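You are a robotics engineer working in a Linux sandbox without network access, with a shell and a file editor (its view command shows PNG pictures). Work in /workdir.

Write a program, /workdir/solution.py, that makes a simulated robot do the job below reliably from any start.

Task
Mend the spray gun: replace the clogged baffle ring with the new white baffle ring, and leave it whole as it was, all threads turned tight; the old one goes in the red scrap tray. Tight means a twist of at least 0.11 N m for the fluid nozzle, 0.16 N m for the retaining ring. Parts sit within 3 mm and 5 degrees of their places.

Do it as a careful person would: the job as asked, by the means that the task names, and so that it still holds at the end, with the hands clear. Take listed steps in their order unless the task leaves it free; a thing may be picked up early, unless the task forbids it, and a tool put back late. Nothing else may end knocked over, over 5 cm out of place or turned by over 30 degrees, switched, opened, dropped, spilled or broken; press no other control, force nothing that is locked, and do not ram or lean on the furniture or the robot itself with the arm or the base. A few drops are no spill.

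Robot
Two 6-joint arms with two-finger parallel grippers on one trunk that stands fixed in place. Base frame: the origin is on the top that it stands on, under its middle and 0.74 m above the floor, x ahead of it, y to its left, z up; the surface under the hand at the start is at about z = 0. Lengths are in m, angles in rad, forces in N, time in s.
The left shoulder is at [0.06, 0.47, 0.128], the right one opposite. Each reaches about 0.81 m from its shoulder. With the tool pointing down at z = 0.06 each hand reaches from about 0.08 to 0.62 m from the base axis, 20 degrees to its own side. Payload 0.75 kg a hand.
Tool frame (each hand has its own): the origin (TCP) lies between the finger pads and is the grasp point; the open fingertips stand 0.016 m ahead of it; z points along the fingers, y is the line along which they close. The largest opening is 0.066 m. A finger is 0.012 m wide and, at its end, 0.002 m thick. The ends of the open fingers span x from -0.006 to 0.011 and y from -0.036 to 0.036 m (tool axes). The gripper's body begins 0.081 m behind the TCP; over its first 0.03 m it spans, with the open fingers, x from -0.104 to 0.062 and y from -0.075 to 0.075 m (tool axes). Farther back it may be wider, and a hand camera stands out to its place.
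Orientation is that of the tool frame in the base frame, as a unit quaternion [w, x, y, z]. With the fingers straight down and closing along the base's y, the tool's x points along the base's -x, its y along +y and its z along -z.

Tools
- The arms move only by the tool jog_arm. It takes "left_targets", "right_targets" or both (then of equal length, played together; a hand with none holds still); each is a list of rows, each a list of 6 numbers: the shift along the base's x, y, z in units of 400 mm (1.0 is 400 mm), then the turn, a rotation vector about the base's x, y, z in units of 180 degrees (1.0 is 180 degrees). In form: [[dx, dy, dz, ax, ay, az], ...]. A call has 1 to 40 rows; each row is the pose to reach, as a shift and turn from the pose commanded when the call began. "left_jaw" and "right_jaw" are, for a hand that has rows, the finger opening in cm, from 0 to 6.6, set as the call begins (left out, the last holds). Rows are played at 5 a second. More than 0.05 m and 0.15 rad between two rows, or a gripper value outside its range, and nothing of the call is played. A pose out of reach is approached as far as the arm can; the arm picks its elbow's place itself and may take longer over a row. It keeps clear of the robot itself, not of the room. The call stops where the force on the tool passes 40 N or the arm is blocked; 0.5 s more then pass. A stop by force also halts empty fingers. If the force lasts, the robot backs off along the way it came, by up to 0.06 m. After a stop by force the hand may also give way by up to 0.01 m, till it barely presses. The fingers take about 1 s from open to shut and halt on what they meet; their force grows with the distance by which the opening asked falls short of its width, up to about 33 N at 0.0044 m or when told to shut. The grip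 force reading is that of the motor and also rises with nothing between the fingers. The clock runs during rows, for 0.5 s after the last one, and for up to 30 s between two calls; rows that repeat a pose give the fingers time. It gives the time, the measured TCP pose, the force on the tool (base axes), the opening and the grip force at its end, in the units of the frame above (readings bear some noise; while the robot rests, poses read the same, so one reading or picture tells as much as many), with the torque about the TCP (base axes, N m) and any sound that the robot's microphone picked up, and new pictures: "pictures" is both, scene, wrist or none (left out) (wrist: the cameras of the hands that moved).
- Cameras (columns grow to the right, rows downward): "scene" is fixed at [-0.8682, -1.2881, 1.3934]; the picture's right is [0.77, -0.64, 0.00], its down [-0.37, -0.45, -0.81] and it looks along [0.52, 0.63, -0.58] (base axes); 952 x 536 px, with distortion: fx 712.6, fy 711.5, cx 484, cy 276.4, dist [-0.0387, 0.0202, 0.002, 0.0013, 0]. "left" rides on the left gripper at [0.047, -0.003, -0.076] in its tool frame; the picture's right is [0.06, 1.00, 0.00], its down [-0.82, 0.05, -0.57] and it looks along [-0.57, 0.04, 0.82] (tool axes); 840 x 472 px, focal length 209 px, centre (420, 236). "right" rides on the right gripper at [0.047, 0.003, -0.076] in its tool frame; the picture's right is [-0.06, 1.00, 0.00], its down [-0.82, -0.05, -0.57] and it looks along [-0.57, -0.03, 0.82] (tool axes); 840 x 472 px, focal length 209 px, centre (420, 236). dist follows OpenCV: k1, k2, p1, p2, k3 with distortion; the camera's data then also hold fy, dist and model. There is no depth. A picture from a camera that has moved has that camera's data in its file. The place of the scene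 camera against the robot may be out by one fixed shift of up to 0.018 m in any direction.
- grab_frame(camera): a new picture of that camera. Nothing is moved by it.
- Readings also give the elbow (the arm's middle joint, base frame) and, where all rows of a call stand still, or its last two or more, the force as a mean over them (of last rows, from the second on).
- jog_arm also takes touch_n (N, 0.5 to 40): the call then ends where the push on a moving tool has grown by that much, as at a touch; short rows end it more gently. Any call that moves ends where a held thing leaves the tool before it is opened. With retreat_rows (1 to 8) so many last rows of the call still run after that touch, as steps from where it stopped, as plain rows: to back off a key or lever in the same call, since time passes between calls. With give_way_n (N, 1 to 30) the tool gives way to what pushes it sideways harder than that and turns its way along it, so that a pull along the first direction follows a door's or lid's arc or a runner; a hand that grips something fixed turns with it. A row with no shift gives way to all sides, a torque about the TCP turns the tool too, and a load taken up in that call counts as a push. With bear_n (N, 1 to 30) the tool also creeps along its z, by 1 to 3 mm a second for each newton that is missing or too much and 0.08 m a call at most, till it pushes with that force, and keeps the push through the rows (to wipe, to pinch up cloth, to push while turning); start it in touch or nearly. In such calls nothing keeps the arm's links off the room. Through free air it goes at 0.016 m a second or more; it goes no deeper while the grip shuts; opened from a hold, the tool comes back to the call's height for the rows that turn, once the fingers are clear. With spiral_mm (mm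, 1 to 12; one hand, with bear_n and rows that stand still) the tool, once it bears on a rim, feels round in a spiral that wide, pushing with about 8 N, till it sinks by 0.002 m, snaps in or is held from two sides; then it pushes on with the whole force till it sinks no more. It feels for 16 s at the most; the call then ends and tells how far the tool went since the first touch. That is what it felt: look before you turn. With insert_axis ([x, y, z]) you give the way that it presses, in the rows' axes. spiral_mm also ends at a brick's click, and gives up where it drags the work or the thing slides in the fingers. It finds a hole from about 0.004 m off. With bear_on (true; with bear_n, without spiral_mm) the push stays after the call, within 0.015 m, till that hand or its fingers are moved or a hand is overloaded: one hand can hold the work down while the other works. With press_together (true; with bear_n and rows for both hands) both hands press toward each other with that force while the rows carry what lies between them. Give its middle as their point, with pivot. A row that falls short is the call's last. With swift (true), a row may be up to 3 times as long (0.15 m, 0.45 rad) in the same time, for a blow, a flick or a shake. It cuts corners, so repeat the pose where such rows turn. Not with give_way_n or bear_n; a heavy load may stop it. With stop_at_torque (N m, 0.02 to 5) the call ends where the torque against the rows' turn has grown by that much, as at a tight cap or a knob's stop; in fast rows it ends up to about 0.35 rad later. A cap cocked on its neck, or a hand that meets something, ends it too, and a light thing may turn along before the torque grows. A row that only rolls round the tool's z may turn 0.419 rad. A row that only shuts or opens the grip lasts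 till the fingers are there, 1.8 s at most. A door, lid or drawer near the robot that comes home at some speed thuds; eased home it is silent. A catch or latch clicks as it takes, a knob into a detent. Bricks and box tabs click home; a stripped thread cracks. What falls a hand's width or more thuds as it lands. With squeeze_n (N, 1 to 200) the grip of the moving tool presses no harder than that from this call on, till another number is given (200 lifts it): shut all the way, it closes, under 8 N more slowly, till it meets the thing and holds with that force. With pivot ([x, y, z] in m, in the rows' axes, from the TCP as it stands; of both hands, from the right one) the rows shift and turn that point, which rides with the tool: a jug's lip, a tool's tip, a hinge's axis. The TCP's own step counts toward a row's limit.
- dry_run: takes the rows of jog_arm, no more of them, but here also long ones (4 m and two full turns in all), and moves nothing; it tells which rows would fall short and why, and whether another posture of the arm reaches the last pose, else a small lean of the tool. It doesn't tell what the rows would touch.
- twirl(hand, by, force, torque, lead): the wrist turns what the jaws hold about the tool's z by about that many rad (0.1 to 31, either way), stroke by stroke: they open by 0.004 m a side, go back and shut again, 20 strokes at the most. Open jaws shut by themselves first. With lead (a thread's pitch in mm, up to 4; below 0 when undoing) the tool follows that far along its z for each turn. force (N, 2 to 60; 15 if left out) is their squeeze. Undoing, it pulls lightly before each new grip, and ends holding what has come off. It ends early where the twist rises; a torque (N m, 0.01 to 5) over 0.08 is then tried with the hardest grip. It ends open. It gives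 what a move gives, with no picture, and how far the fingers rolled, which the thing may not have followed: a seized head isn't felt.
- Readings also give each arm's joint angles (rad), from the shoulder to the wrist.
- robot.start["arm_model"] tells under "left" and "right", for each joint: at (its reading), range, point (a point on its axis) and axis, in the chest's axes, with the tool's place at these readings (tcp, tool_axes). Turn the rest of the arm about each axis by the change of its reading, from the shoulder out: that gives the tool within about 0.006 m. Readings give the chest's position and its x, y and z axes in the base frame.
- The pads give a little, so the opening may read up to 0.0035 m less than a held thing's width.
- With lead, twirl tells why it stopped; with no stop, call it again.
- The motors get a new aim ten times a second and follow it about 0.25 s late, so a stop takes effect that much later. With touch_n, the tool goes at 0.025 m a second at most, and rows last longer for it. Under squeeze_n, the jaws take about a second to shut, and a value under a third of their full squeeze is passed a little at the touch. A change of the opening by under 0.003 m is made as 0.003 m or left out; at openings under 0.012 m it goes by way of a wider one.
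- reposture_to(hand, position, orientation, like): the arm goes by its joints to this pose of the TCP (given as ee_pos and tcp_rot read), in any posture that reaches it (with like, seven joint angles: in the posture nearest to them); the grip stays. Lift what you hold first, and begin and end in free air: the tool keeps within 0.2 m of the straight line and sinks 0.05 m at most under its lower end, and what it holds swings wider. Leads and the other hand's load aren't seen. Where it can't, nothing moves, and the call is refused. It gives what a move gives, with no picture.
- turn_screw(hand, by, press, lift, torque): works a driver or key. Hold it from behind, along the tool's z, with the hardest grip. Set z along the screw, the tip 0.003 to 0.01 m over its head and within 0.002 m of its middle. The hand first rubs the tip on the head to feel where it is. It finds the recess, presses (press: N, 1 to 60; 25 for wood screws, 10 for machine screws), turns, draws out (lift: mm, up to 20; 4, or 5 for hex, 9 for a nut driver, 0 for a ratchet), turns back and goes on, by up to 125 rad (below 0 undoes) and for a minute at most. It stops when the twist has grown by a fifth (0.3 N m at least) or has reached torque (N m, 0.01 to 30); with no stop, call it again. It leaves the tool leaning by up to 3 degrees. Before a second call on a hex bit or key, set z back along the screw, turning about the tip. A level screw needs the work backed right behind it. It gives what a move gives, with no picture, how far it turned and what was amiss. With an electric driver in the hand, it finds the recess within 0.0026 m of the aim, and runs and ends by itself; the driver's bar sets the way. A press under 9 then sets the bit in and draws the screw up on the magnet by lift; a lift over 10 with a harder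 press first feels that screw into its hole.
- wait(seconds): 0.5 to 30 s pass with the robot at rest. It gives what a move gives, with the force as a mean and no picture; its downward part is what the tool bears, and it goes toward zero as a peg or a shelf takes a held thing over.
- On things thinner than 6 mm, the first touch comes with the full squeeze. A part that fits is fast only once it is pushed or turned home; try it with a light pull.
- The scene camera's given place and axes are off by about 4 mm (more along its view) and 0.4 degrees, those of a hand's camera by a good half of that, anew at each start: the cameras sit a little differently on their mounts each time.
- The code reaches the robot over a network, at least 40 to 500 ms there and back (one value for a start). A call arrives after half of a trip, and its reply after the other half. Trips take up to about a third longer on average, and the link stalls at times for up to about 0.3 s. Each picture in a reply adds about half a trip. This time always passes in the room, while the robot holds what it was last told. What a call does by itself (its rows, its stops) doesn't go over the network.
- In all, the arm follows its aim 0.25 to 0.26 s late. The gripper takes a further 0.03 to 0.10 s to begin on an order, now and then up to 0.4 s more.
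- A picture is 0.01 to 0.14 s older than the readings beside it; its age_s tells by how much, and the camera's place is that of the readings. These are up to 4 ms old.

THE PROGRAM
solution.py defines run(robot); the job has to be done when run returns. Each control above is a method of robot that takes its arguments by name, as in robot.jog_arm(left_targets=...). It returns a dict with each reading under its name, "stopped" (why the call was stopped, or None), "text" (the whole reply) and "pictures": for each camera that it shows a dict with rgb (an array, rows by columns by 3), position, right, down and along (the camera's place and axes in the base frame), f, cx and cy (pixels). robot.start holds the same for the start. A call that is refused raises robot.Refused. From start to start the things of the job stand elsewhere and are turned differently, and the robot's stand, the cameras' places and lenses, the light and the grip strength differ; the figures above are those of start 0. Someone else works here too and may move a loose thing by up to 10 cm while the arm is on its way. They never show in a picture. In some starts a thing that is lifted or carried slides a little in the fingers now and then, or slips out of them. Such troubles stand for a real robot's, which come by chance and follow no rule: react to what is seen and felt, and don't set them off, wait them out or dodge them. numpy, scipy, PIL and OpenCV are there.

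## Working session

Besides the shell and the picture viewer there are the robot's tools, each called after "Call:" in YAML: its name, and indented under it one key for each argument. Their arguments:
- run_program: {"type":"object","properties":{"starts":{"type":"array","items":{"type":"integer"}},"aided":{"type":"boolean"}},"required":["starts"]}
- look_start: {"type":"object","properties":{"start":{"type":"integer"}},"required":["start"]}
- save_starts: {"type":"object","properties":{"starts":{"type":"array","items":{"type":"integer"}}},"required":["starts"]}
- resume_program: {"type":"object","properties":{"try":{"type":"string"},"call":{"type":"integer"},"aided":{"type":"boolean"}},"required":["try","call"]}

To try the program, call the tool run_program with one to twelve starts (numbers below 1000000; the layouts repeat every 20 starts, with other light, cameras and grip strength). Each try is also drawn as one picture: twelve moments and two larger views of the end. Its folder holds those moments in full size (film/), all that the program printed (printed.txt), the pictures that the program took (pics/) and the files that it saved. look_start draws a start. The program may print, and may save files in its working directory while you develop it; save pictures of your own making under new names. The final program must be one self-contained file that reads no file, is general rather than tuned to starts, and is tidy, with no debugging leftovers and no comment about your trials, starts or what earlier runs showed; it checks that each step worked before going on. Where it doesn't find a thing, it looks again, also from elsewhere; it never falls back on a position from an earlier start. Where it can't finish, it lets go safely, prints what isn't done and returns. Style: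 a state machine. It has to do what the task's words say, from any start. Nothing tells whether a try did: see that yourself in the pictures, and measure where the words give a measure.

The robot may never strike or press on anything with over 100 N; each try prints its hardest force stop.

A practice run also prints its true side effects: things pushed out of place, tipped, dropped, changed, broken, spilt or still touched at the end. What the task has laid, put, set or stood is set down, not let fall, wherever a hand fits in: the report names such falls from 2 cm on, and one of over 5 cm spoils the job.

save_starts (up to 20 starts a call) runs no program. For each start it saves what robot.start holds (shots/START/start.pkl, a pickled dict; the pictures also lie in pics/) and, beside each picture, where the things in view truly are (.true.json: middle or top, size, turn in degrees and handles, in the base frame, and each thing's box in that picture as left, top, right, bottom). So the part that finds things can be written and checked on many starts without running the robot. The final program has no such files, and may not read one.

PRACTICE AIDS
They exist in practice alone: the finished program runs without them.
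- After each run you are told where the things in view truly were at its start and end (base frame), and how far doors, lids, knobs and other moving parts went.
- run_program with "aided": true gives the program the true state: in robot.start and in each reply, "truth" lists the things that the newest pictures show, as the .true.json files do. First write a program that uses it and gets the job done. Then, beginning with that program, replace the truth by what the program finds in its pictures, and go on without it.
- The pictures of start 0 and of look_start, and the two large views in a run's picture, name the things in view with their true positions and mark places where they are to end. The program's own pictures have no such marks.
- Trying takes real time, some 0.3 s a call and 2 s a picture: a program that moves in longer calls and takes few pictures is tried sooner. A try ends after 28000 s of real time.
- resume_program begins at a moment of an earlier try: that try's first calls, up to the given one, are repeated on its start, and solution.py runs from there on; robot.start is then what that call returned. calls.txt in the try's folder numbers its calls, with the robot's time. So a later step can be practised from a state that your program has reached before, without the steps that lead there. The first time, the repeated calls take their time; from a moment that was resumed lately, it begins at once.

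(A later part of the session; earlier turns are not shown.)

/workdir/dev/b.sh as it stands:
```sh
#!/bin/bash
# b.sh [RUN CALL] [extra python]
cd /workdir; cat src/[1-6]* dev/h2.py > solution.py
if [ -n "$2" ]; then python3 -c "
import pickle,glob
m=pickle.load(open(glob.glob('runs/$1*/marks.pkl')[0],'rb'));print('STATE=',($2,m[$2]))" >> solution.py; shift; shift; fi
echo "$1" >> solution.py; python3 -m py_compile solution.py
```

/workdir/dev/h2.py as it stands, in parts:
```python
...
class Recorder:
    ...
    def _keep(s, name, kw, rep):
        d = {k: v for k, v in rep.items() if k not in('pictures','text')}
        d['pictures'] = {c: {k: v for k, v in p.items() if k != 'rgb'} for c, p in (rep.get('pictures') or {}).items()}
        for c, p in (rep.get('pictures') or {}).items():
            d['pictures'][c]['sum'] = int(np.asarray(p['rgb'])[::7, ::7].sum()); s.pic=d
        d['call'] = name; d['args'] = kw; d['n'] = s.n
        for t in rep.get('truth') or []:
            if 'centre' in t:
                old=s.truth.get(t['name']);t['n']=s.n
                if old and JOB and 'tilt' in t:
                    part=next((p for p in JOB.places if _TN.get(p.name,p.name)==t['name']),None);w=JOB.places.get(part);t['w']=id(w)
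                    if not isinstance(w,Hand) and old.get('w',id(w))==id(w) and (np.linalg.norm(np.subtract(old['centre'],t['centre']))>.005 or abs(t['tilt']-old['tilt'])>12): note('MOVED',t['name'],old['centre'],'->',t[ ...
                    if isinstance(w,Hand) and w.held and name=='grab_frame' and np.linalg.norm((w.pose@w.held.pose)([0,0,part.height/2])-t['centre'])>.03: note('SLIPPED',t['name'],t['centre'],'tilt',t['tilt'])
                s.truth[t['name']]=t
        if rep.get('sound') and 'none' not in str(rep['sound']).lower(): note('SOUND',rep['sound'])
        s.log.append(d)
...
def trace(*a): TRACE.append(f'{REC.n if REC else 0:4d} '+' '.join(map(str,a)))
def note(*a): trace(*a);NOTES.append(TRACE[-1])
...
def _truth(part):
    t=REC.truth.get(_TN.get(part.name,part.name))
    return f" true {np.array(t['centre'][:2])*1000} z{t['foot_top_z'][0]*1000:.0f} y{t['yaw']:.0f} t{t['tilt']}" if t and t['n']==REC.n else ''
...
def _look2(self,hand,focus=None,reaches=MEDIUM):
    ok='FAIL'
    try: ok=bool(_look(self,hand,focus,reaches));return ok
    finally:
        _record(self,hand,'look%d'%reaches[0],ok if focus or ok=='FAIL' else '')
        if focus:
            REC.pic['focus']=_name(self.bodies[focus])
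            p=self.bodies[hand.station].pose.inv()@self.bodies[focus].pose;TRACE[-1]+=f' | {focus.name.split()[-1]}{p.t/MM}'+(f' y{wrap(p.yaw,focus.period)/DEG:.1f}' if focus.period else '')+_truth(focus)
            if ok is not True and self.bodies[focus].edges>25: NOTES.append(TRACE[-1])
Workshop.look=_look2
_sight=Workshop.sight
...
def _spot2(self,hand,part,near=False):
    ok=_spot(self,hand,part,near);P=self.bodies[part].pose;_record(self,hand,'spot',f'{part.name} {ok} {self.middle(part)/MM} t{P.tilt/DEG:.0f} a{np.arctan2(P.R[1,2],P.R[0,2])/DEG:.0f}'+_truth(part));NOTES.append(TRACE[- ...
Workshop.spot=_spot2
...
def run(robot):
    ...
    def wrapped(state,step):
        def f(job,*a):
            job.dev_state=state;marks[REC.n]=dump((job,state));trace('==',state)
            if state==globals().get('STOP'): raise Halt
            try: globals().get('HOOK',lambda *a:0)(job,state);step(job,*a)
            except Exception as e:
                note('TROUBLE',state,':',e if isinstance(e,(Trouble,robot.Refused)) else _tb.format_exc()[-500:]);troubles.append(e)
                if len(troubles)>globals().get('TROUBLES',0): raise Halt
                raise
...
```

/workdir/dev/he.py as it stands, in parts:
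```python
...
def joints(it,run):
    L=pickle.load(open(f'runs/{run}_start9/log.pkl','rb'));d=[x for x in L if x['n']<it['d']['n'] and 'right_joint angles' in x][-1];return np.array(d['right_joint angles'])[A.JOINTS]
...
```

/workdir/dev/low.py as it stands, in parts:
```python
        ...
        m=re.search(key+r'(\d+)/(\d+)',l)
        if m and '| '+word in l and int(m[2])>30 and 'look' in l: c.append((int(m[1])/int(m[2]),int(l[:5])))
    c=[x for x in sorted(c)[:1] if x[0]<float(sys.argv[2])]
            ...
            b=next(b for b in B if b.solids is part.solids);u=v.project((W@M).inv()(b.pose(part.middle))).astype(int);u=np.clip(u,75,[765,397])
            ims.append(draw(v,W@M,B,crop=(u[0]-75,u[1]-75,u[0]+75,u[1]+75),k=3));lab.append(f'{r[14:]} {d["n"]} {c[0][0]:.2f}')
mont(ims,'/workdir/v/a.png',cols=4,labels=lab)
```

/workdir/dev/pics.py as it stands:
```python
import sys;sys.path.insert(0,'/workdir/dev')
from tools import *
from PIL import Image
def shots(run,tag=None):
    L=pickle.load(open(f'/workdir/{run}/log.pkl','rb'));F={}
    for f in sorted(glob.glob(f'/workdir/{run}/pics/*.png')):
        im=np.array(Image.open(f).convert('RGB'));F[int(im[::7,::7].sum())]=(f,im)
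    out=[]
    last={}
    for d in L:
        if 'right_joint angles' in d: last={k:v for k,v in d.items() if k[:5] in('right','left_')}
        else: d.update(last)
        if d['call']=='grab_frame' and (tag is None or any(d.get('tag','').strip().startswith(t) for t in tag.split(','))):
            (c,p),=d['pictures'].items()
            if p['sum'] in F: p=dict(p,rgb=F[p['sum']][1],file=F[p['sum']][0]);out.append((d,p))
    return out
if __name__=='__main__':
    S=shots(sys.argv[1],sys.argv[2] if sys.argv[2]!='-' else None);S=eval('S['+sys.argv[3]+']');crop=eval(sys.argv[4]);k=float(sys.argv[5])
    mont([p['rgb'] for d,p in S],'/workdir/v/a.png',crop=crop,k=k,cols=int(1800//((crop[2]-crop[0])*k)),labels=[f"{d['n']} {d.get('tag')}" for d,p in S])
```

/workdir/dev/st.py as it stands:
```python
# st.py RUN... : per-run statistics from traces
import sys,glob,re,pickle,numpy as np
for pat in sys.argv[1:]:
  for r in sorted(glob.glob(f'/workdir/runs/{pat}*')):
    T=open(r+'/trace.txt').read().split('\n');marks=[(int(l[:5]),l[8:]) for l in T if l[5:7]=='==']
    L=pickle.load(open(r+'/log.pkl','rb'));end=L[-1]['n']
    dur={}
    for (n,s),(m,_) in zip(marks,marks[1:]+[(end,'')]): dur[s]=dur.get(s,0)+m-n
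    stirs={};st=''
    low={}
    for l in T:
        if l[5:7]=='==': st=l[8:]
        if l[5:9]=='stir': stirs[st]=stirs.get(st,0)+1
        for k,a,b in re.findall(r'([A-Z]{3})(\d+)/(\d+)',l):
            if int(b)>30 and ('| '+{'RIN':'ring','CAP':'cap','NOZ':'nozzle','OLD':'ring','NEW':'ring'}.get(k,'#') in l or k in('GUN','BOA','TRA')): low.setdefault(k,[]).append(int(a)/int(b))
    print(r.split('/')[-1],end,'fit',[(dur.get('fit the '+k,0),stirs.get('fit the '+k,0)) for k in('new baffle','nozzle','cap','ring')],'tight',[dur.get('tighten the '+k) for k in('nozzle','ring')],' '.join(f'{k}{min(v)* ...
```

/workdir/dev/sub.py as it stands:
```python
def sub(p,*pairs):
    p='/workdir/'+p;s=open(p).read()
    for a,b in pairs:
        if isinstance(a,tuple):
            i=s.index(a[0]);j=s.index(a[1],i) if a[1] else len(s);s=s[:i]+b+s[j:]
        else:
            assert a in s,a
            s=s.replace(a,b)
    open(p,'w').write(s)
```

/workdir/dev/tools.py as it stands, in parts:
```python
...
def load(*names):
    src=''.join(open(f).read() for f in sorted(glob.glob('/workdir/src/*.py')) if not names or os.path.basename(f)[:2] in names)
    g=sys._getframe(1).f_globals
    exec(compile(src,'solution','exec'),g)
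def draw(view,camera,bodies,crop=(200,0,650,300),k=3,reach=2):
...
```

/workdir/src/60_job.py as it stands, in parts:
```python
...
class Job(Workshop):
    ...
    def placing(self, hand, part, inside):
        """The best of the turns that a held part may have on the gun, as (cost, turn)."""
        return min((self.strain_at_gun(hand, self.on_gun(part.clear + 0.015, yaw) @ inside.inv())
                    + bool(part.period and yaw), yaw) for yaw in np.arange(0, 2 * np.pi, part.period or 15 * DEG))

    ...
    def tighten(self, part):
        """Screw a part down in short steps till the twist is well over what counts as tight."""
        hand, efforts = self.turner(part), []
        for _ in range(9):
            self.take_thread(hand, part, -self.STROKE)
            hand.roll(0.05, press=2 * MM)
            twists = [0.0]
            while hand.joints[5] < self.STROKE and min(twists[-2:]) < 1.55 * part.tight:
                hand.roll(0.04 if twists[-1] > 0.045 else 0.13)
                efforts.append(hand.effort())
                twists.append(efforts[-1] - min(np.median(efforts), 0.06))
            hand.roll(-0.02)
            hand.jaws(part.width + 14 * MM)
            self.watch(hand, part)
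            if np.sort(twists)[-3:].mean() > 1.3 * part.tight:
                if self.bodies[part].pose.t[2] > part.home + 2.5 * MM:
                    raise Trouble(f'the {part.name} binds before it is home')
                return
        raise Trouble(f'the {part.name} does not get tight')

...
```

```bash
cd /workdir; python3 dev/st.py 039; python3 - <<'E'
import pickle,glob
for r in ['039_start6','038_start6','039_start14','038_start0']:
    L=pickle.load(open(f'/workdir/runs/{r}/log.pkl','rb'));o=None;out=[]
    for d in L:
        for t in d.get('truth') or []:
            if t['name']=='brass air cap' and (o is None or abs(t['yaw']-o)>6): o=t['yaw'];out.append(f"{d['n']}:{o:.0f}")
    print(r,' '.join(out))
E
grep "air cap\|== fit the cap" runs/039_start6/trace.txt | head; awk '$1>=695 && $1<=790' runs/039_start6/trace.txt | cut -c1-200 | sed 's/rel\[[^]]*\]//' | head -30
```

```text
039_start13 1096 fit [(59, 0), (150, 0), (59, 2), (109, 0)] tight [191, 218] BOA94 CAP76 GUN54 NEW99 NOZ35 OLD88 RIN47 TRA90
039_start14 1097 fit [(56, 1), (81, 0), (66, 2), (71, 1)] tight [219, 267] BOA89 CAP82 GUN45 NEW97 NOZ0 OLD91 RIN52 TRA90
039_start15 1104 fit [(62, 1), (64, 3), (94, 6), (112, 6)] tight [223, 201] BOA63 CAP77 GUN47 NEW94 NOZ52 OLD95 RIN0 TRA88
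039_start6 1103 fit [(57, 0), (59, 2), (65, 1), (75, 1)] tight [225, 203] BOA97 CAP55 GUN45 NEW93 NOZ38 OLD75 RIN57 TRA89
039_start6 0:-104 200:-56 751:80 755:73
038_start6 0:-104 187:124 723:-100 726:-107 920:110 955:-105
039_start14 0:-53 152:-7 702:-53
038_start0 0:-116 166:155 697:-117
 192 grip air cap 27.2
 722 == fit the cap
 745 grip air cap 27.2
 886 grip air cap 27.3
 722 l look8 True  h-113 GUN36/48 NEW42/42 NOZ44/56 | nozzle[  0.1  -0.1 153. ] true [260.  17.] z154 y110 t0
 722 == fit the cap
 725 r sight parts board True [ 289.5 -182.9] -104 err[ 1.4 -0.2  0.   0.   0.   0.7]  h60 
 728 r look16 True  h59 BOA54/54 CAP60/96 | cap[ 33.7 -14.5   7.8] y44.1 true [ 263. -207.] z8 y-57 t0
 730 r look8 True  h60 BOA52/52 CAP66/94 | cap[ 33.6 -14.4   7.6] y47.5 true [ 263. -207.] z8 y-57 t0
 737 r look8 True  h60 BOA50/50 CAP59/90 | cap[ 33.5 -14.4   7.6] y48.8 true [ 263. -207.] z8 y-57 t0
 740 r look8 True  h60 BOA44/44 CAP79/98 | cap[ 33.5 -14.3   7.4] y47.4 true [ 263. -207.] z8 y-57 t0
 745 grip air cap 27.2
 753 r sight spray gun True [260.7   7.7] -106 err[-0.5  1.2 -0.   0.   0.   2.9]  h-165  | held[  4.4 -27.1 205.8] tl[-2.6 -0.1] in[-0.9  0.3 26.8] 49/69 y7.0 true [231.  16.] z
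 754 r look16   h-165 GUN43/70 NOZ40/54 NEW55/65 | held[  8.4 -27.8 204.9] tl[-1.3 -0.3] in[-0.9  0.3 26.8] 49/69 y7.1 true [231.  16.] z205 y80 t0
 756 r look8   h-172 GUN43/83 NOZ43/58 NEW69/76 | held[ 13.4 -29.4 189.6] tl[-0.  -0.2] in[-0.6  0.2 26.6] 45/69 y-0.1 true [227.  12.] z190 y73 t1
 759 r look3   h-171 GUN39/70 | held[  0.2  -0.7 194.4] tl[-0.2  0.8] in[-0.9  0.2 26.8] 47/69 y0.8 true [259.  17.] z194 y73 t1
 761 r look3   h-172 GUN41/69 | held[ -0.8  -0.3 183.2] tl[-0.3  0.9] in[-1.   0.2 26.8] 45/68 y-0.1 true [260.  17.] z183 y73 t1
 764 r look3   h-172 GUN40/69 | held[ -0.   -0.3 183.6] tl[-0.5  0.9] in[-0.9  0.3 26.8] 43/68 y0.0 true [259.  17.] z183 y73 t1
 765 r look3   h-172 GUN38/69 | held[ -0.   -0.3 183.6] tl[-0.5  0.9] in[-1.   0.3 26.8] 42/67 y0.1 true [259.  17.] z183 y73 t1
 771 r look3   h-172 GUN42/70 | held[  0.8   0.4 178.9] tl[-0.5  0.8] in[-1.1  0.3 26.9] 46/68 y-0.6 true [260.  16.] z179 y72 t1
 773 r look3   h-172 GUN42/70 | held[  0.5  -0.6 176.5] tl[-1.   0.9] in[-0.9  0.3 26.9] 46/69 y-0.3 true [259.  17.] z176 y72 t1
 775 r look3   h-172 GUN42/71 | held[ -0.6  -0.2 168.1] tl[-0.4  0.7] in[-1.   0.3 27. ] 46/69 y0.3 true [260.  17.] z168 y73 t1
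 777 r look3   h-172 GUN42/72 | held[ -0.2   0.1 162.7] tl[-0.4  0.6] in[-1.   0.3 27. ] 45/69 y-0.2 true [260.  17.] z163 y72 t1
 779 r look3   h-172 GUN44/73 | held[  0.8  -0.3 156.4] tl[-0.7  0.7] in[-1.1  0.3 27. ] 46/69 y-0.3 true [260.  16.] z157 y72 t1
 781 r look3   h-173 GUN43/73 | held[  0.5  -0.2 155.3] tl[-0.5  0.7] in[-1.1  0.3 27. ] 46/69 y-0.7 true [260.  17.] z155 y72 t1
 781 stir 1.0
 783 r look3   h-172 GUN40/70 | held[ -0.   -0.1 154.2] tl[ 0.1 -0.1] in[-1.   0.3 27. ] 45/69 y-0.0 true [260.  17.] z154 y72 t1
 785 r look3   h-172 GUN42/68 | held[ -0.3   0.  153.8] tl[ 0.2 -0.1] in[-1.   0.3 27. ] 46/69 y-0.4 true [260.  17.] z154 y72 t1
 787 r look8 True  h-172 GUN38/62 NOZ16/16 NEW3/3 CAP66/96 | cap[ -0.1   0.1 153.8] y-0.9 true [260.  17.] z154 y72 t0
 787 == fit the ring
```

```bash
cd /workdir; python3 - <<'E'
import sys;sys.path.insert(0,'dev')
from sub import sub
sub('src/60_job.py',("+ bool(part.period and yaw), yaw)","+ 2 * bool(part.period and yaw), yaw)"))
sub('dev/h2.py',("+_truth(part));NOTES.append(TRACE[-1]);return ok","+_truth(part));return ok"),
("            if ok is not True and self.bodies[focus].edges>25: NOTES.append(TRACE[-1])\n",""),
("note('MOVED',t['name'],old['centre'],'->',t['centre'],old['yaw'],t['yaw'],'tilt',t['tilt'],'since',old['n'])","note('MOVED',t['name'],np.subtract(t['centre'],old['centre'])*1000,'tilt',t['tilt'])"),
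("note('TROUBLE',state,':',e if","note('TROUBLE',state,':',str(e).replace('the right arm was stopped: stopped in','')[:75] if"))
E
cp -r src src_040; dev/b.sh 'TROUBLES=8'
```

```text
(no output)
```

Call:
run_program:
  starts: [16,17,18,19,22,24,29,33]
  aided: true

```text
start 16: the program ran to its end; ended at 1526 s after 972 calls; force stops 0; side effects: none; picture: runs/040_start16/film.png
truly, at the start (base frame, m): spray gun vice middle [0.307, -0.001, 0.083], turned -106.0 degrees; white baffle ring middle [0.355, -0.195, 0.019], turned -106.0 degrees; brass air cap middle [0.298, -0.056, 0.173], turned -106.0 degrees; fluid nozzle middle [0.298, -0.056, 0.167], turned -106.0 degrees; retaining ring middle [0.298, -0.056, 0.149], turned -106.0 degrees; red scrap tray inside top [0.299, 0.284, 0.004], turned -95.0 degrees; gun parts board middle [0.314, -0.262, 0.011], turned -106.0 degrees; spray gun leaflet middle [0.539, -0.115, 0.133], turned -93.0 degrees; red scrap tray middle [0.299, 0.284, 0.014], turned -95.0 degrees
truly, at the end (base frame, m): spray gun vice middle [0.306, -0.002, 0.083], turned -106.0 degrees; brass air cap middle [0.298, -0.057, 0.172], turned -107.0 degrees; retaining ring middle [0.298, -0.057, 0.149], turned 119.0 degrees; clogged baffle ring middle [0.299, 0.283, 0.009], turned -76.0 degrees; red scrap tray inside top [0.299, 0.284, 0.004], turned -95.0 degrees; red scrap tray middle [0.299, 0.284, 0.014], turned -95.0 degrees; gun parts board middle [0.314, -0.262, 0.011], turned -106.0 degrees; first print browser page middle [0.362, -0.742, 0.553], turned to -44.0 degrees (shut -55.0, open 55.0)
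truly, parts that move: first print browser page turns from -55 (shut) to 55 (open) degrees: -44 at the start, -44 to -44 on the way, -44 at the end
 972 The spray gun is mended.
END clear the hands 972 cpu 52

start 17: the program ran to its end; ended at 1493 s after 1020 calls; force stops 0; side effects: none; picture: runs/040_start17/film.png
truly, at the start (base frame, m): spray gun vice middle [0.243, 0.0, 0.083], turned -62.0 degrees; white baffle ring middle [0.337, -0.198, 0.019], turned -96.0 degrees; brass air cap middle [0.274, -0.045, 0.173], turned -62.0 degrees; fluid nozzle middle [0.274, -0.045, 0.167], turned -62.0 degrees; retaining ring middle [0.274, -0.045, 0.149], turned -62.0 degrees; red scrap tray inside top [0.286, 0.21, 0.004], turned -83.0 degrees; red scrap tray middle [0.286, 0.21, 0.014], turned -83.0 degrees; spray gun leaflet middle [0.509, -0.115, 0.133], turned -87.0 degrees; gun parts board middle [0.309, -0.271, 0.011], turned -96.0 degrees
truly, at the end (base frame, m): spray gun vice middle [0.242, -0.001, 0.083], turned -63.0 degrees; brass air cap middle [0.274, -0.047, 0.172], turned -64.0 degrees; retaining ring middle [0.274, -0.047, 0.149], turned 156.0 degrees; clogged baffle ring middle [0.289, 0.21, 0.009], turned 28.0 degrees; red scrap tray inside top [0.286, 0.21, 0.004], turned -83.0 degrees; gun parts board middle [0.309, -0.271, 0.011], turned -96.0 degrees; red scrap tray middle [0.286, 0.21, 0.014], turned -83.0 degrees; first print browser page middle [0.362, -0.742, 0.553], turned to -44.0 degrees (shut -55.0, open 55.0); spray gun leaflet middle [0.509, -0.115, 0.133], turned -87.0 degrees
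truly, parts that move: first print browser page turns from -55 (shut) to 55 (open) degrees: -44 at the start, -44 to -44 on the way, -44 at the end
1020 The spray gun is mended.
END clear the hands 1020 cpu 53

start 18: the program ran to its end; ended at 1425 s after 1003 calls; force stops 0; side effects: none; picture: runs/040_start18/film.png
truly, at the start (base frame, m): spray gun vice middle [0.265, -0.033, 0.083], turned -130.0 degrees; white baffle ring middle [0.279, -0.261, 0.019], turned -102.0 degrees; brass air cap middle [0.235, -0.079, 0.173], turned -130.0 degrees; fluid nozzle middle [0.235, -0.079, 0.167], turned -130.0 degrees; retaining ring middle [0.235, -0.079, 0.149], turned -130.0 degrees; red scrap tray inside top [0.273, 0.189, 0.004], turned -108.0 degrees; gun parts board middle [0.244, -0.33, 0.011], turned -102.0 degrees; spray gun leaflet middle [0.52, -0.009, 0.133], turned -87.0 degrees; red scrap tray middle [0.273, 0.189, 0.014], turned -108.0 degrees
truly, at the end (base frame, m): spray gun vice middle [0.264, -0.034, 0.083], turned -130.0 degrees; brass air cap middle [0.234, -0.08, 0.172], turned -130.0 degrees; retaining ring middle [0.234, -0.08, 0.149], turned -82.0 degrees; clogged baffle ring middle [0.273, 0.188, 0.009], turned -86.0 degrees; red scrap tray inside top [0.273, 0.189, 0.004], turned -108.0 degrees; gun parts board middle [0.244, -0.329, 0.011], turned -102.0 degrees; red scrap tray middle [0.273, 0.189, 0.014], turned -108.0 degrees
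1003 The spray gun is mended.
END clear the hands 1003 cpu 53

start 19: the program ran to its end; ended at 1621 s after 1004 calls; force stops 0; side effects: none; picture: runs/040_start19/film.png
truly, at the start (base frame, m): spray gun vice middle [0.224, -0.038, 0.083], turned -68.0 degrees; white baffle ring middle [0.32, -0.214, 0.019], turned -93.0 degrees; brass air cap middle [0.25, -0.086, 0.173], turned -68.0 degrees; fluid nozzle middle [0.25, -0.086, 0.167], turned -68.0 degrees; retaining ring middle [0.25, -0.086, 0.149], turned -68.0 degrees; red scrap tray inside top [0.226, 0.234, 0.004], turned -107.0 degrees; spray gun leaflet middle [0.463, 0.064, 0.133], turned -80.0 degrees; gun parts board middle [0.296, -0.288, 0.011], turned -93.0 degrees; red scrap tray middle [0.226, 0.234, 0.014], turned -107.0 degrees
truly, at the end (base frame, m): spray gun vice middle [0.223, -0.038, 0.083], turned -69.0 degrees; brass air cap middle [0.25, -0.087, 0.172], turned -68.0 degrees; fluid nozzle middle [0.25, -0.087, 0.167], turned -25.0 degrees; retaining ring middle [0.25, -0.087, 0.149], turned -17.0 degrees; clogged baffle ring middle [0.226, 0.234, 0.009], turned 111.0 degrees; red scrap tray inside top [0.226, 0.234, 0.004], turned -107.0 degrees; gun parts board middle [0.296, -0.288, 0.011], turned -93.0 degrees; red scrap tray middle [0.226, 0.234, 0.014], turned -107.0 degrees
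1004 The spray gun is mended.
END clear the hands 1004 cpu 56

start 22: the program ran to its end; ended at 1619 s after 1001 calls; force stops 0; side effects: none; picture: runs/040_start22/film.png
truly, at the start (base frame, m): spray gun vice middle [0.15, -0.024, 0.083], turned -106.0 degrees; white baffle ring middle [0.266, -0.195, 0.019], turned -92.0 degrees; brass air cap middle [0.142, -0.079, 0.173], turned -106.0 degrees; retaining ring middle [0.142, -0.079, 0.149], turned -106.0 degrees; red scrap tray inside top [0.276, 0.223, 0.004], turned -129.0 degrees; gun parts board middle [0.243, -0.269, 0.011], turned -92.0 degrees; spray gun leaflet middle [0.492, -0.142, 0.133], turned -103.0 degrees; red scrap tray middle [0.276, 0.223, 0.014], turned -129.0 degrees
truly, at the end (base frame, m): spray gun vice middle [0.15, -0.024, 0.083], turned -106.0 degrees; brass air cap middle [0.141, -0.079, 0.172], turned -107.0 degrees; retaining ring middle [0.141, -0.079, 0.149], turned 104.0 degrees; clogged baffle ring middle [0.276, 0.224, 0.009], turned 59.0 degrees; red scrap tray inside top [0.276, 0.223, 0.004], turned -129.0 degrees; gun parts board middle [0.243, -0.269, 0.011], turned -92.0 degrees; red scrap tray middle [0.276, 0.223, 0.014], turned -129.0 degrees; first print browser page middle [0.312, -0.742, 0.553], turned to -44.0 degrees (shut -55.0, open 55.0); spray gun leaflet middle [0.492, -0.142, 0.133], turned -103.0 degrees
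truly, parts that move: first print browser page turns from -55 (shut) to 55 (open) degrees: -44 at the start, -44 to -44 on the way, -44 at the end
1001 The spray gun is mended.
END clear the hands 1001 cpu 54

start 24: the program ran to its end; ended at 1380 s after 977 calls; force stops 0; side effects: none; picture: runs/040_start24/film.png
truly, at the start (base frame, m): spray gun vice middle [0.19, 0.004, 0.083], turned -85.0 degrees; white baffle ring middle [0.267, -0.162, 0.019], turned -73.0 degrees; brass air cap middle [0.201, -0.05, 0.173], turned -85.0 degrees; fluid nozzle middle [0.201, -0.05, 0.167], turned -85.0 degrees; retaining ring middle [0.201, -0.05, 0.149], turned -85.0 degrees; red scrap tray inside top [0.229, 0.269, 0.004], turned -67.0 degrees; gun parts board middle [0.269, -0.24, 0.011], turned -73.0 degrees; spray gun leaflet middle [0.511, -0.049, 0.133], turned -84.0 degrees; red scrap tray middle [0.229, 0.269, 0.014], turned -67.0 degrees
truly, at the end (base frame, m): spray gun vice middle [0.19, 0.004, 0.083], turned -85.0 degrees; brass air cap middle [0.202, -0.05, 0.172], turned -86.0 degrees; retaining ring middle [0.202, -0.05, 0.149], turned -58.0 degrees; clogged baffle ring middle [0.229, 0.269, 0.009], turned 153.0 degrees; red scrap tray inside top [0.229, 0.269, 0.004], turned -67.0 degrees; red scrap tray middle [0.229, 0.269, 0.014], turned -67.0 degrees; gun parts board middle [0.269, -0.239, 0.011], turned -73.0 degrees; first print browser page middle [0.313, -0.692, 0.553], turned to -44.0 degrees (shut -55.0, open 55.0); second print browser page middle [0.296, -0.757, 0.553], turned to -36.0 degrees (shut -55.0, open 55.0)
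truly, parts that move: first print browser page turns from -55 (shut) to 55 (open) degrees: -44 at the start, -44 to -44 on the way, -44 at the end; second print browser page turns from -55 (shut) to 55 (open) degrees: -36 at the start, -36 to -36 on the way, -36 at the end
 349 TROUBLE fit the new baffle :  row 1 (right hand): the held thing left the tool; the commanded pose is no
 977 The spray gun is mended.
END clear the hands 977 cpu 55

start 29: the program ran to its end; ended at 1764 s after 1039 calls; force stops 0; side effects: none; picture: runs/040_start29/film.png
truly, at the start (base frame, m): spray gun vice middle [0.196, 0.033, 0.083], turned -83.0 degrees; white baffle ring middle [0.27, -0.223, 0.019], turned -99.0 degrees; brass air cap middle [0.21, -0.021, 0.173], turned -83.0 degrees; fluid nozzle middle [0.21, -0.021, 0.167], turned -83.0 degrees; retaining ring middle [0.21, -0.021, 0.149], turned -83.0 degrees; red scrap tray inside top [0.232, 0.271, 0.004], turned -106.0 degrees; spray gun leaflet middle [0.496, -0.059, 0.133], turned -97.0 degrees; red scrap tray middle [0.232, 0.271, 0.014], turned -106.0 degrees; gun parts board middle [0.238, -0.293, 0.011], turned -99.0 degrees
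truly, at the end (base frame, m): spray gun vice middle [0.196, 0.031, 0.083], turned -84.0 degrees; brass air cap middle [0.209, -0.022, 0.172], turned -85.0 degrees; retaining ring middle [0.21, -0.022, 0.149], turned -35.0 degrees; clogged baffle ring middle [0.232, 0.271, 0.009], turned -92.0 degrees; red scrap tray inside top [0.232, 0.271, 0.004], turned -106.0 degrees; gun parts board middle [0.238, -0.294, 0.011], turned -99.0 degrees; red scrap tray middle [0.232, 0.271, 0.014], turned -106.0 degrees; first print browser page middle [0.312, -0.742, 0.553], turned to -44.0 degrees (shut -55.0, open 55.0)
truly, parts that move: first print browser page turns from -55 (shut) to 55 (open) degrees: -44 at the start, -44 to -44 on the way, -44 at the end
1039 The spray gun is mended.
END clear the hands 1039 cpu 55

start 33: the program ran to its end; ended at 1379 s after 982 calls; force stops 0; side effects: none; picture: runs/040_start33/film.png
truly, at the start (base frame, m): spray gun vice middle [0.205, -0.025, 0.083], turned -102.0 degrees; white baffle ring middle [0.32, -0.22, 0.019], turned -90.0 degrees; brass air cap middle [0.2, -0.08, 0.173], turned -102.0 degrees; fluid nozzle middle [0.2, -0.08, 0.167], turned -102.0 degrees; retaining ring middle [0.2, -0.08, 0.149], turned -102.0 degrees; red scrap tray inside top [0.258, 0.225, 0.004], turned -113.0 degrees; red scrap tray middle [0.258, 0.225, 0.014], turned -113.0 degrees; spray gun leaflet middle [0.524, -0.022, 0.133], turned -76.0 degrees; gun parts board middle [0.3, -0.295, 0.011], turned -90.0 degrees
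truly, at the end (base frame, m): spray gun vice middle [0.205, -0.025, 0.083], turned -103.0 degrees; brass air cap middle [0.201, -0.08, 0.172], turned -103.0 degrees; retaining ring middle [0.2, -0.08, 0.149], turned -69.0 degrees; clogged baffle ring middle [0.258, 0.225, 0.009], turned -88.0 degrees; red scrap tray inside top [0.258, 0.225, 0.004], turned -113.0 degrees; gun parts board middle [0.3, -0.295, 0.011], turned -90.0 degrees; red scrap tray middle [0.258, 0.225, 0.014], turned -113.0 degrees; first print browser page middle [0.362, -0.742, 0.553], turned to -44.0 degrees (shut -55.0, open 55.0)
truly, parts that move: first print browser page turns from -55 (shut) to 55 (open) degrees: -44 at the start, -44 to -44 on the way, -44 at the end
 982 The spray gun is mended.
END clear the hands 982 cpu 53
```

```bash
cd /workdir; cat > dev/tw.py <<'E'
import sys,glob,pickle,numpy as np
for pat in sys.argv[1:]:
  for r in sorted(glob.glob(f'/workdir/runs/{pat}*')):
    st='';E={}
    for l in open(r+'/trace.txt'):
        if l[5:7]=='==': st=l[8:].strip()
        if l[5:8]=='eff': E.setdefault(st,[]).append([int(x) for x in l[8:].split()])
    L=pickle.load(open(r+'/log.pkl','rb'));T={}
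    for d in L:
        for t in d.get('truth') or []:
            if 'tilt' in t: T[t['name']]=t
    s=' | '.join(f'{k[12:]} x{len(v)} free {np.median(sum(v,[])):.0f} end {v[-1][-5:]}' for k,v in E.items())
    if T:
        g=T['spray gun vice']['yaw'];w=lambda a,p:(a+p/2)%p-p/2
        s+=f" | baffle {w(T['white baffle ring']['yaw']-g,360):.0f} t{T['white baffle ring']['tilt']} cap {w(T['brass air cap']['yaw']-g,360):.0f} t{T['brass air cap']['tilt']}"
    print(r[14:],s)
E
python3 dev/tw.py 039 040; python3 dev/st.py 040; awk '$1>=340 && $1<=372' runs/040_start24/trace.txt | cut -c1-180
```

```text
039_start13 nozzle x4 free 6 end [18, 22, 20, 27, 27] | ring x4 free 7 end [21, 27, 31, 33, 36] | baffle 0 t0 cap -1 t0
039_start14 nozzle x4 free 5 end [7, 18, 20, 24, 28] | ring x4 free 10 end [27, 26, 30, 34, 38] | baffle -1 t0 cap -2 t0
039_start15 nozzle x4 free 2 end [4, 12, 16, 20, 23] | ring x4 free 3 end [21, 20, 25, 28, 30] | baffle -45 t0 cap -1 t0
039_start6 nozzle x4 free 2 end [12, 14, 18, 20, 23] | ring x4 free 0 end [24, 28, 24, 30, 25] | baffle 135 t0 cap -180 t0
040_start16 nozzle x4 free 1 end [11, 16, 17, 22, 24] | ring x4 free -1 end [17, 20, 22, 24, 30] | baffle 0 t0 cap -1 t0
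040_start17 nozzle x4 free 6 end [15, 18, 19, 24, 27] | ring x4 free 9 end [27, 28, 28, 32, 36] | baffle 0 t0 cap -1 t0
040_start18 nozzle x4 free 3 end [13, 14, 20, 23, 27] | ring x4 free 1 end [21, 22, 25, 28, 27] | baffle 0 t0 cap 0 t0
040_start19 nozzle x4 free 2 end [12, 14, 18, 22, 25] | ring x4 free 2 end [20, 21, 24, 28, 31] | baffle 0 t0 cap 1 t0
040_start22 nozzle x4 free 4 end [13, 15, 20, 23, 27] | ring x4 free 6 end [30, 31, 29, 50, 63] | baffle 0 t0 cap -1 t0
040_start24 nozzle x4 free 3 end [15, 14, 18, 22, 24] | ring x4 free 5 end [25, 28, 29, 33, 30] | baffle -2 t0 cap -1 t0
040_start29 nozzle x4 free 5 end [11, 14, 21, 25, 27] | ring x4 free 6 end [25, 24, 29, 33, 36] | baffle 1 t0 cap -1 t0
040_start33 nozzle x4 free 3 end [14, 18, 18, 21, 24] | ring x4 free 3 end [22, 29, 24, 30, 32] | baffle 0 t0 cap 0 t0
040_start16 972 fit [(59, 0), (45, 0), (72, 0), (72, 0)] tight [204, 207] BOA77 CAP81 GUN58 NEW45 NOZ52 OLD91 RIN48 TRA90
040_start17 1020 fit [(60, 0), (46, 0), (72, 2), (81, 4)] tight [196, 264] BOA86 CAP79 GUN45 NEW100 NOZ50 OLD93 RIN51 TRA74
040_start18 1003 fit [(67, 2), (50, 0), (65, 0), (80, 4)] tight [197, 210] BOA93 CAP86 GUN55 NEW79 NOZ21 OLD64 RIN61 TRA76
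040_start19 1004 fit [(79, 3), (43, 0), (82, 1), (80, 3)] tight [194, 202] BOA94 CAP72 GUN32 NEW97 NOZ53 OLD82 RIN52 TRA87
040_start22 1001 fit [(72, 0), (54, 0), (70, 4), (95, 4)] tight [209, 195] BOA94 CAP81 GUN55 NEW99 NOZ56 OLD91 RIN52 TRA90
040_start24 977 fit [(45, 0), (62, 2), (49, 0), (95, 6)] tight [199, 200] BOA83 CAP80 GUN58 NEW99 NOZ56 OLD93 RIN51 TRA91
040_start29 1039 fit [(78, 3), (40, 0), (70, 1), (84, 5)] tight [208, 195] BOA90 CAP74 GUN55 NEW93 NOZ56 OLD87 RIN48 TRA82
040_start33 982 fit [(54, 0), (54, 2), (58, 1), (77, 2)] tight [200, 224] BOA92 CAP82 GUN64 NEW99 NOZ60 OLD93 RIN54 TRA90
 340 r look8  rel[-14.3  14.7 195.9] h49 GUN44/68 NEC30/42 | held[-11.6  11.5 175.9] tl[0.3 0.8] in[ 3.4 -0.1 20.2] 99/102 true [212. -37.] z175 y-86 t1
 342 r look3  rel[ -2.4   3.3 195.4] h49 GUN43/69 NEC18/22 | held[  0.4   0.5 175.3] tl[-0.3  0.1] in[ 3.3 -0.1 20.2] 99/102 true [202. -50.] z176 y-86 t0
 344 r look3  rel[ -2.4   2.4 187.3] h49 GUN47/69 NEC16/19 | held[  0.4  -0.4 167.3] tl[-0.1  0.1] in[ 3.4 -0.1 20.2] 101/102 true [201. -51.] z168 y-85 t0
 346 r look3  rel[ -2.7   2.4 185.5] h49 GUN48/68 NEC15/19 | held[  0.2  -0.4 165.5] tl[-0.3  0.1] in[ 3.4 -0.1 20.2] 101/102 true [201. -50.] z166 y-85 t0
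 348 r look3  rel[ -2.7   2.6 183.7] h49 GUN48/69 NEC14/18 | held[  0.3  -0.2 162.5] tl[-1.3  0.9] in[ 3.2 -0.1 21.3] 101/101 true [201. -50.] z156 y-86 t1
 349 TROUBLE fit the new baffle :  row 1 (right hand): the held thing left the tool; the commanded pose is no
 349 Setback: the right arm was stopped: stopped in row 1 (right hand): the held thing left the tool; the commanded pose is now the measured one
 355 == fit the new baffle
 357 r sight spray gun True [198.9 -49.1] -85 err[-0.9 -1.2 -0.   0.   0.   0.1] rel[  0.6   1.1 206.2] h180 
 358 r look16 True rel[  0.8   1.1 206.9] h180 GUN67/96 NEC12/16 NEW84/85 | ring[ -0.1  -0.1 145.3] y-1.1 true [201. -49.] z145 y-86 t0
 358 == align the new baffle
 359 r look8 True rel[  0.8   1.1 207.1] h180 GUN66/96 NEC12/16 NEW84/85 | ring[ -0.1  -0.1 145.4] y-1.1 true [201. -49.] z145 y-86 t0
 359 == fit the nozzle
 363 r sight parts board True [ 267.9 -237.8] -74 err[-1.2 -0.7 -0.   0.   0.   0.5] rel[-21.4   1.9 201.2] h74 
 366 r look16 True rel[-23.6   4.4  87.5] h76 BOA48/48 NOZ35/62 | nozzle[-21.1   1.7   8. ] true [ 264. -218.] z8 y95 t0
 369 r look8 True rel[-23.6   1.9  48.3] h76 BOA38/38 NOZ41/58 | nozzle[-20.9   1.6   7.9] true [ 264. -218.] z8 y95 t0
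```

```bash
cd /workdir; grep -n " eff" runs/040_start22/trace.txt | tail -1 | cut -c1-220; python3 - <<'E'
import pickle,numpy as np
np.set_printoptions(precision=3,suppress=True,linewidth=220)
L=pickle.load(open('/workdir/runs/040_start22/log.pkl','rb'))
n=[int(l[:5]) for l in open('/workdir/runs/040_start22/trace.txt') if 'check the cap' in l][0]
for d in L[n-14:n]:
    if d['call']=='jog_arm': print(d['n'],np.delete(d['right_joint angles'],2),np.round(d['right_wrist_torque'],2),np.round(d['right_wrist_force']),d['right_finger_gap'],d.get('sound'),[t['yaw'] for t in d.get('truth') or [] if t['name']=='retaining ring'])
E
grep -E "NOZ1[0-9]/(5|6)[0-9].*\| nozzle" runs/040_start18/trace.txt | cut -c1-170|head -5; grep -E "GUN(1[0-9]|2[0-9]|30)/(7|8|9)[0-9]" runs/040_start19/trace.txt | cut -c1-170|head;  python3 dev/low.py NOZ:nozzle 0.4 038 039_start6 039_start13 040
```

```text
278: 953 eff 3 4 8 5 1 3 4 2 4 3 2 1 7 6 3 7 3 3 5 3 3 2 9 18 21 26 27 27 31 30 31 29 50 63
975 [ 1.403  0.15   1.613 -0.052  1.328  0.431] [-0.4  -0.24  0.08] [0. 0. 0.] 0.0445 None [128.0]
976 [ 1.403  0.15   1.613 -0.054  1.328  0.553] [-0.3  -0.1   0.19] [-0. -1.  0.] 0.0445 None [121.0]
977 [ 1.403  0.15   1.613 -0.054  1.328  0.592] [-0.37 -0.2   0.23] [1. 2. 1.] 0.0445 None [119.0]
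978 [ 1.403  0.15   1.613 -0.054  1.328  0.625] [-0.08 -0.22  0.27] [ 0. -1. -1.] 0.0445 None [117.0]
979 [ 1.403  0.15   1.613 -0.054  1.328  0.663] [-0.27 -0.11  0.26] [ 1.  1. -1.] 0.0445 None [115.0]
980 [ 1.403  0.15   1.613 -0.054  1.328  0.703] [-0.31 -0.12  0.26] [1. 1. 0.] 0.0445 None [113.0]
981 [ 1.403  0.15   1.613 -0.054  1.328  0.737] [-0.33 -0.09  0.29] [-0.  2. -1.] 0.0445 None [111.0]
982 [ 1.403  0.15   1.613 -0.054  1.328  0.782] [-0.23 -0.07  0.31] [-0. -0. -1.] 0.0445 None [108.0]
983 [ 1.403  0.15   1.613 -0.054  1.328  0.817] [-0.36 -0.08  0.3 ] [ 1.  2. -0.] 0.0445 None [106.0]
984 [ 1.403  0.15   1.613 -0.054  1.328  0.86 ] [-0.26 -0.07  0.29] [ 0.  1. -0.] 0.0445 None [104.0]
985 [ 1.403  0.148  1.613 -0.054  1.328  0.88 ] [-0.01  0.    0.52] [ 2.  3. -1.] 0.0445 None [104.0]
986 [ 1.403  0.148  1.613 -0.052  1.33   0.908] [ 0.3  -0.31  0.66] [-1. -6.  0.] 0.0445 None [104.0]
987 [ 1.403  0.15   1.613 -0.052  1.33   0.909] [-0.26 -0.06  0.49] [ 1.  1. -0.] 0.0445 None [104.0]
988 [ 1.401  0.148  1.611 -0.049  1.33   0.955] [ 0.24 -0.15 -0.01] [-2. -3. -2.] 0.0595 None [104.0]
 280 r look16 False rel[-24.8   3.7  69.8] h60 BOA37/37 NOZ13/61 | nozzle[-19.2  -0.    8. ] true [ 249. -310.] z8 y-147 t0
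 992 r look8 True rel[  0.   -0.8 159.1] h42 GUN26/82 NOZ16/16 CAP73/94 RIN39/54 | ring[ -0.1  -0.1 138.1] true [250. -87.] z137 y-17 t0Traceback (most recent call last):
  File "/workdir/dev/low.py", line 18, in <module>
    b=next(b for b in B if b.solids is part.solids);u=v.project((W@M).inv()(b.pose(part.middle))).astype(int);u=np.clip(u,75,[765,397])
StopIteration
```

View /workdir/v/a.png

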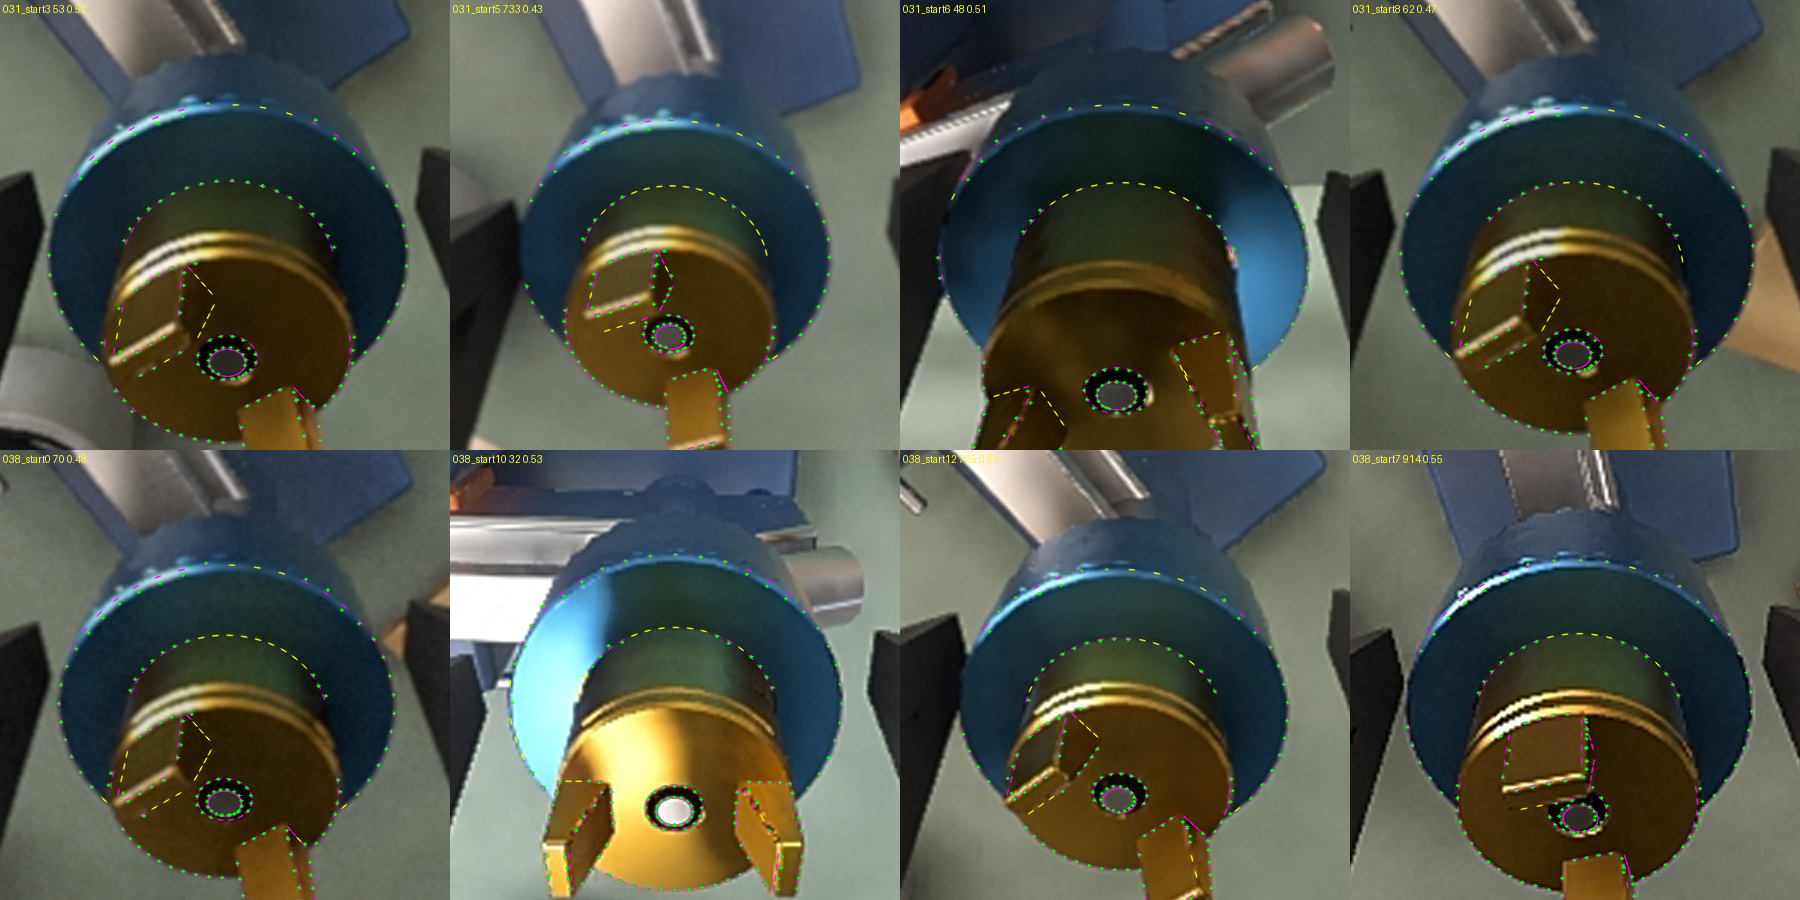

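```bash
cd /workdir; python3 - <<'E'
import sys;sys.path.insert(0,'dev')
from sub import sub
sub('src/60_job.py',("while hand.joints[5] < self.STROKE and min(twists[-2:]) < 1.55 * part.tight:","while hand.joints[5] < self.STROKE and min(twists[-2:]) < 1.55 * part.tight and twists[-1] < 2.3 * part.tight:"))
sub('dev/low.py',("b=next(b for b in B if b.solids is part.solids);","b=next(b for b in B if b.solids in part.postures.values());"),("cols=4","cols=6"),("u[0]-75,u[1]-75,u[0]+75,u[1]+75),k=3","u[0]-37,u[1]-37,u[0]+38,u[1]+38),k=4"),("and int(m[2])>30 and","and int(m[2])>30 and int(m[1])>3 and"),
("lab.append(f'{r[14:]} {d[\"n\"]} {c[0][0]:.2f}')","lab.append(f'{r[14:]} {d[\"n\"]} {c[0][0]:.2f}');ims.append(draw(v,W@M,[],crop=(u[0]-37,u[1]-37,u[0]+38,u[1]+38),k=4));lab.append('')"))
E
python3 dev/low.py NOZ:nozzle 0.5 031 038 039 040
```

```text
(no output)
```

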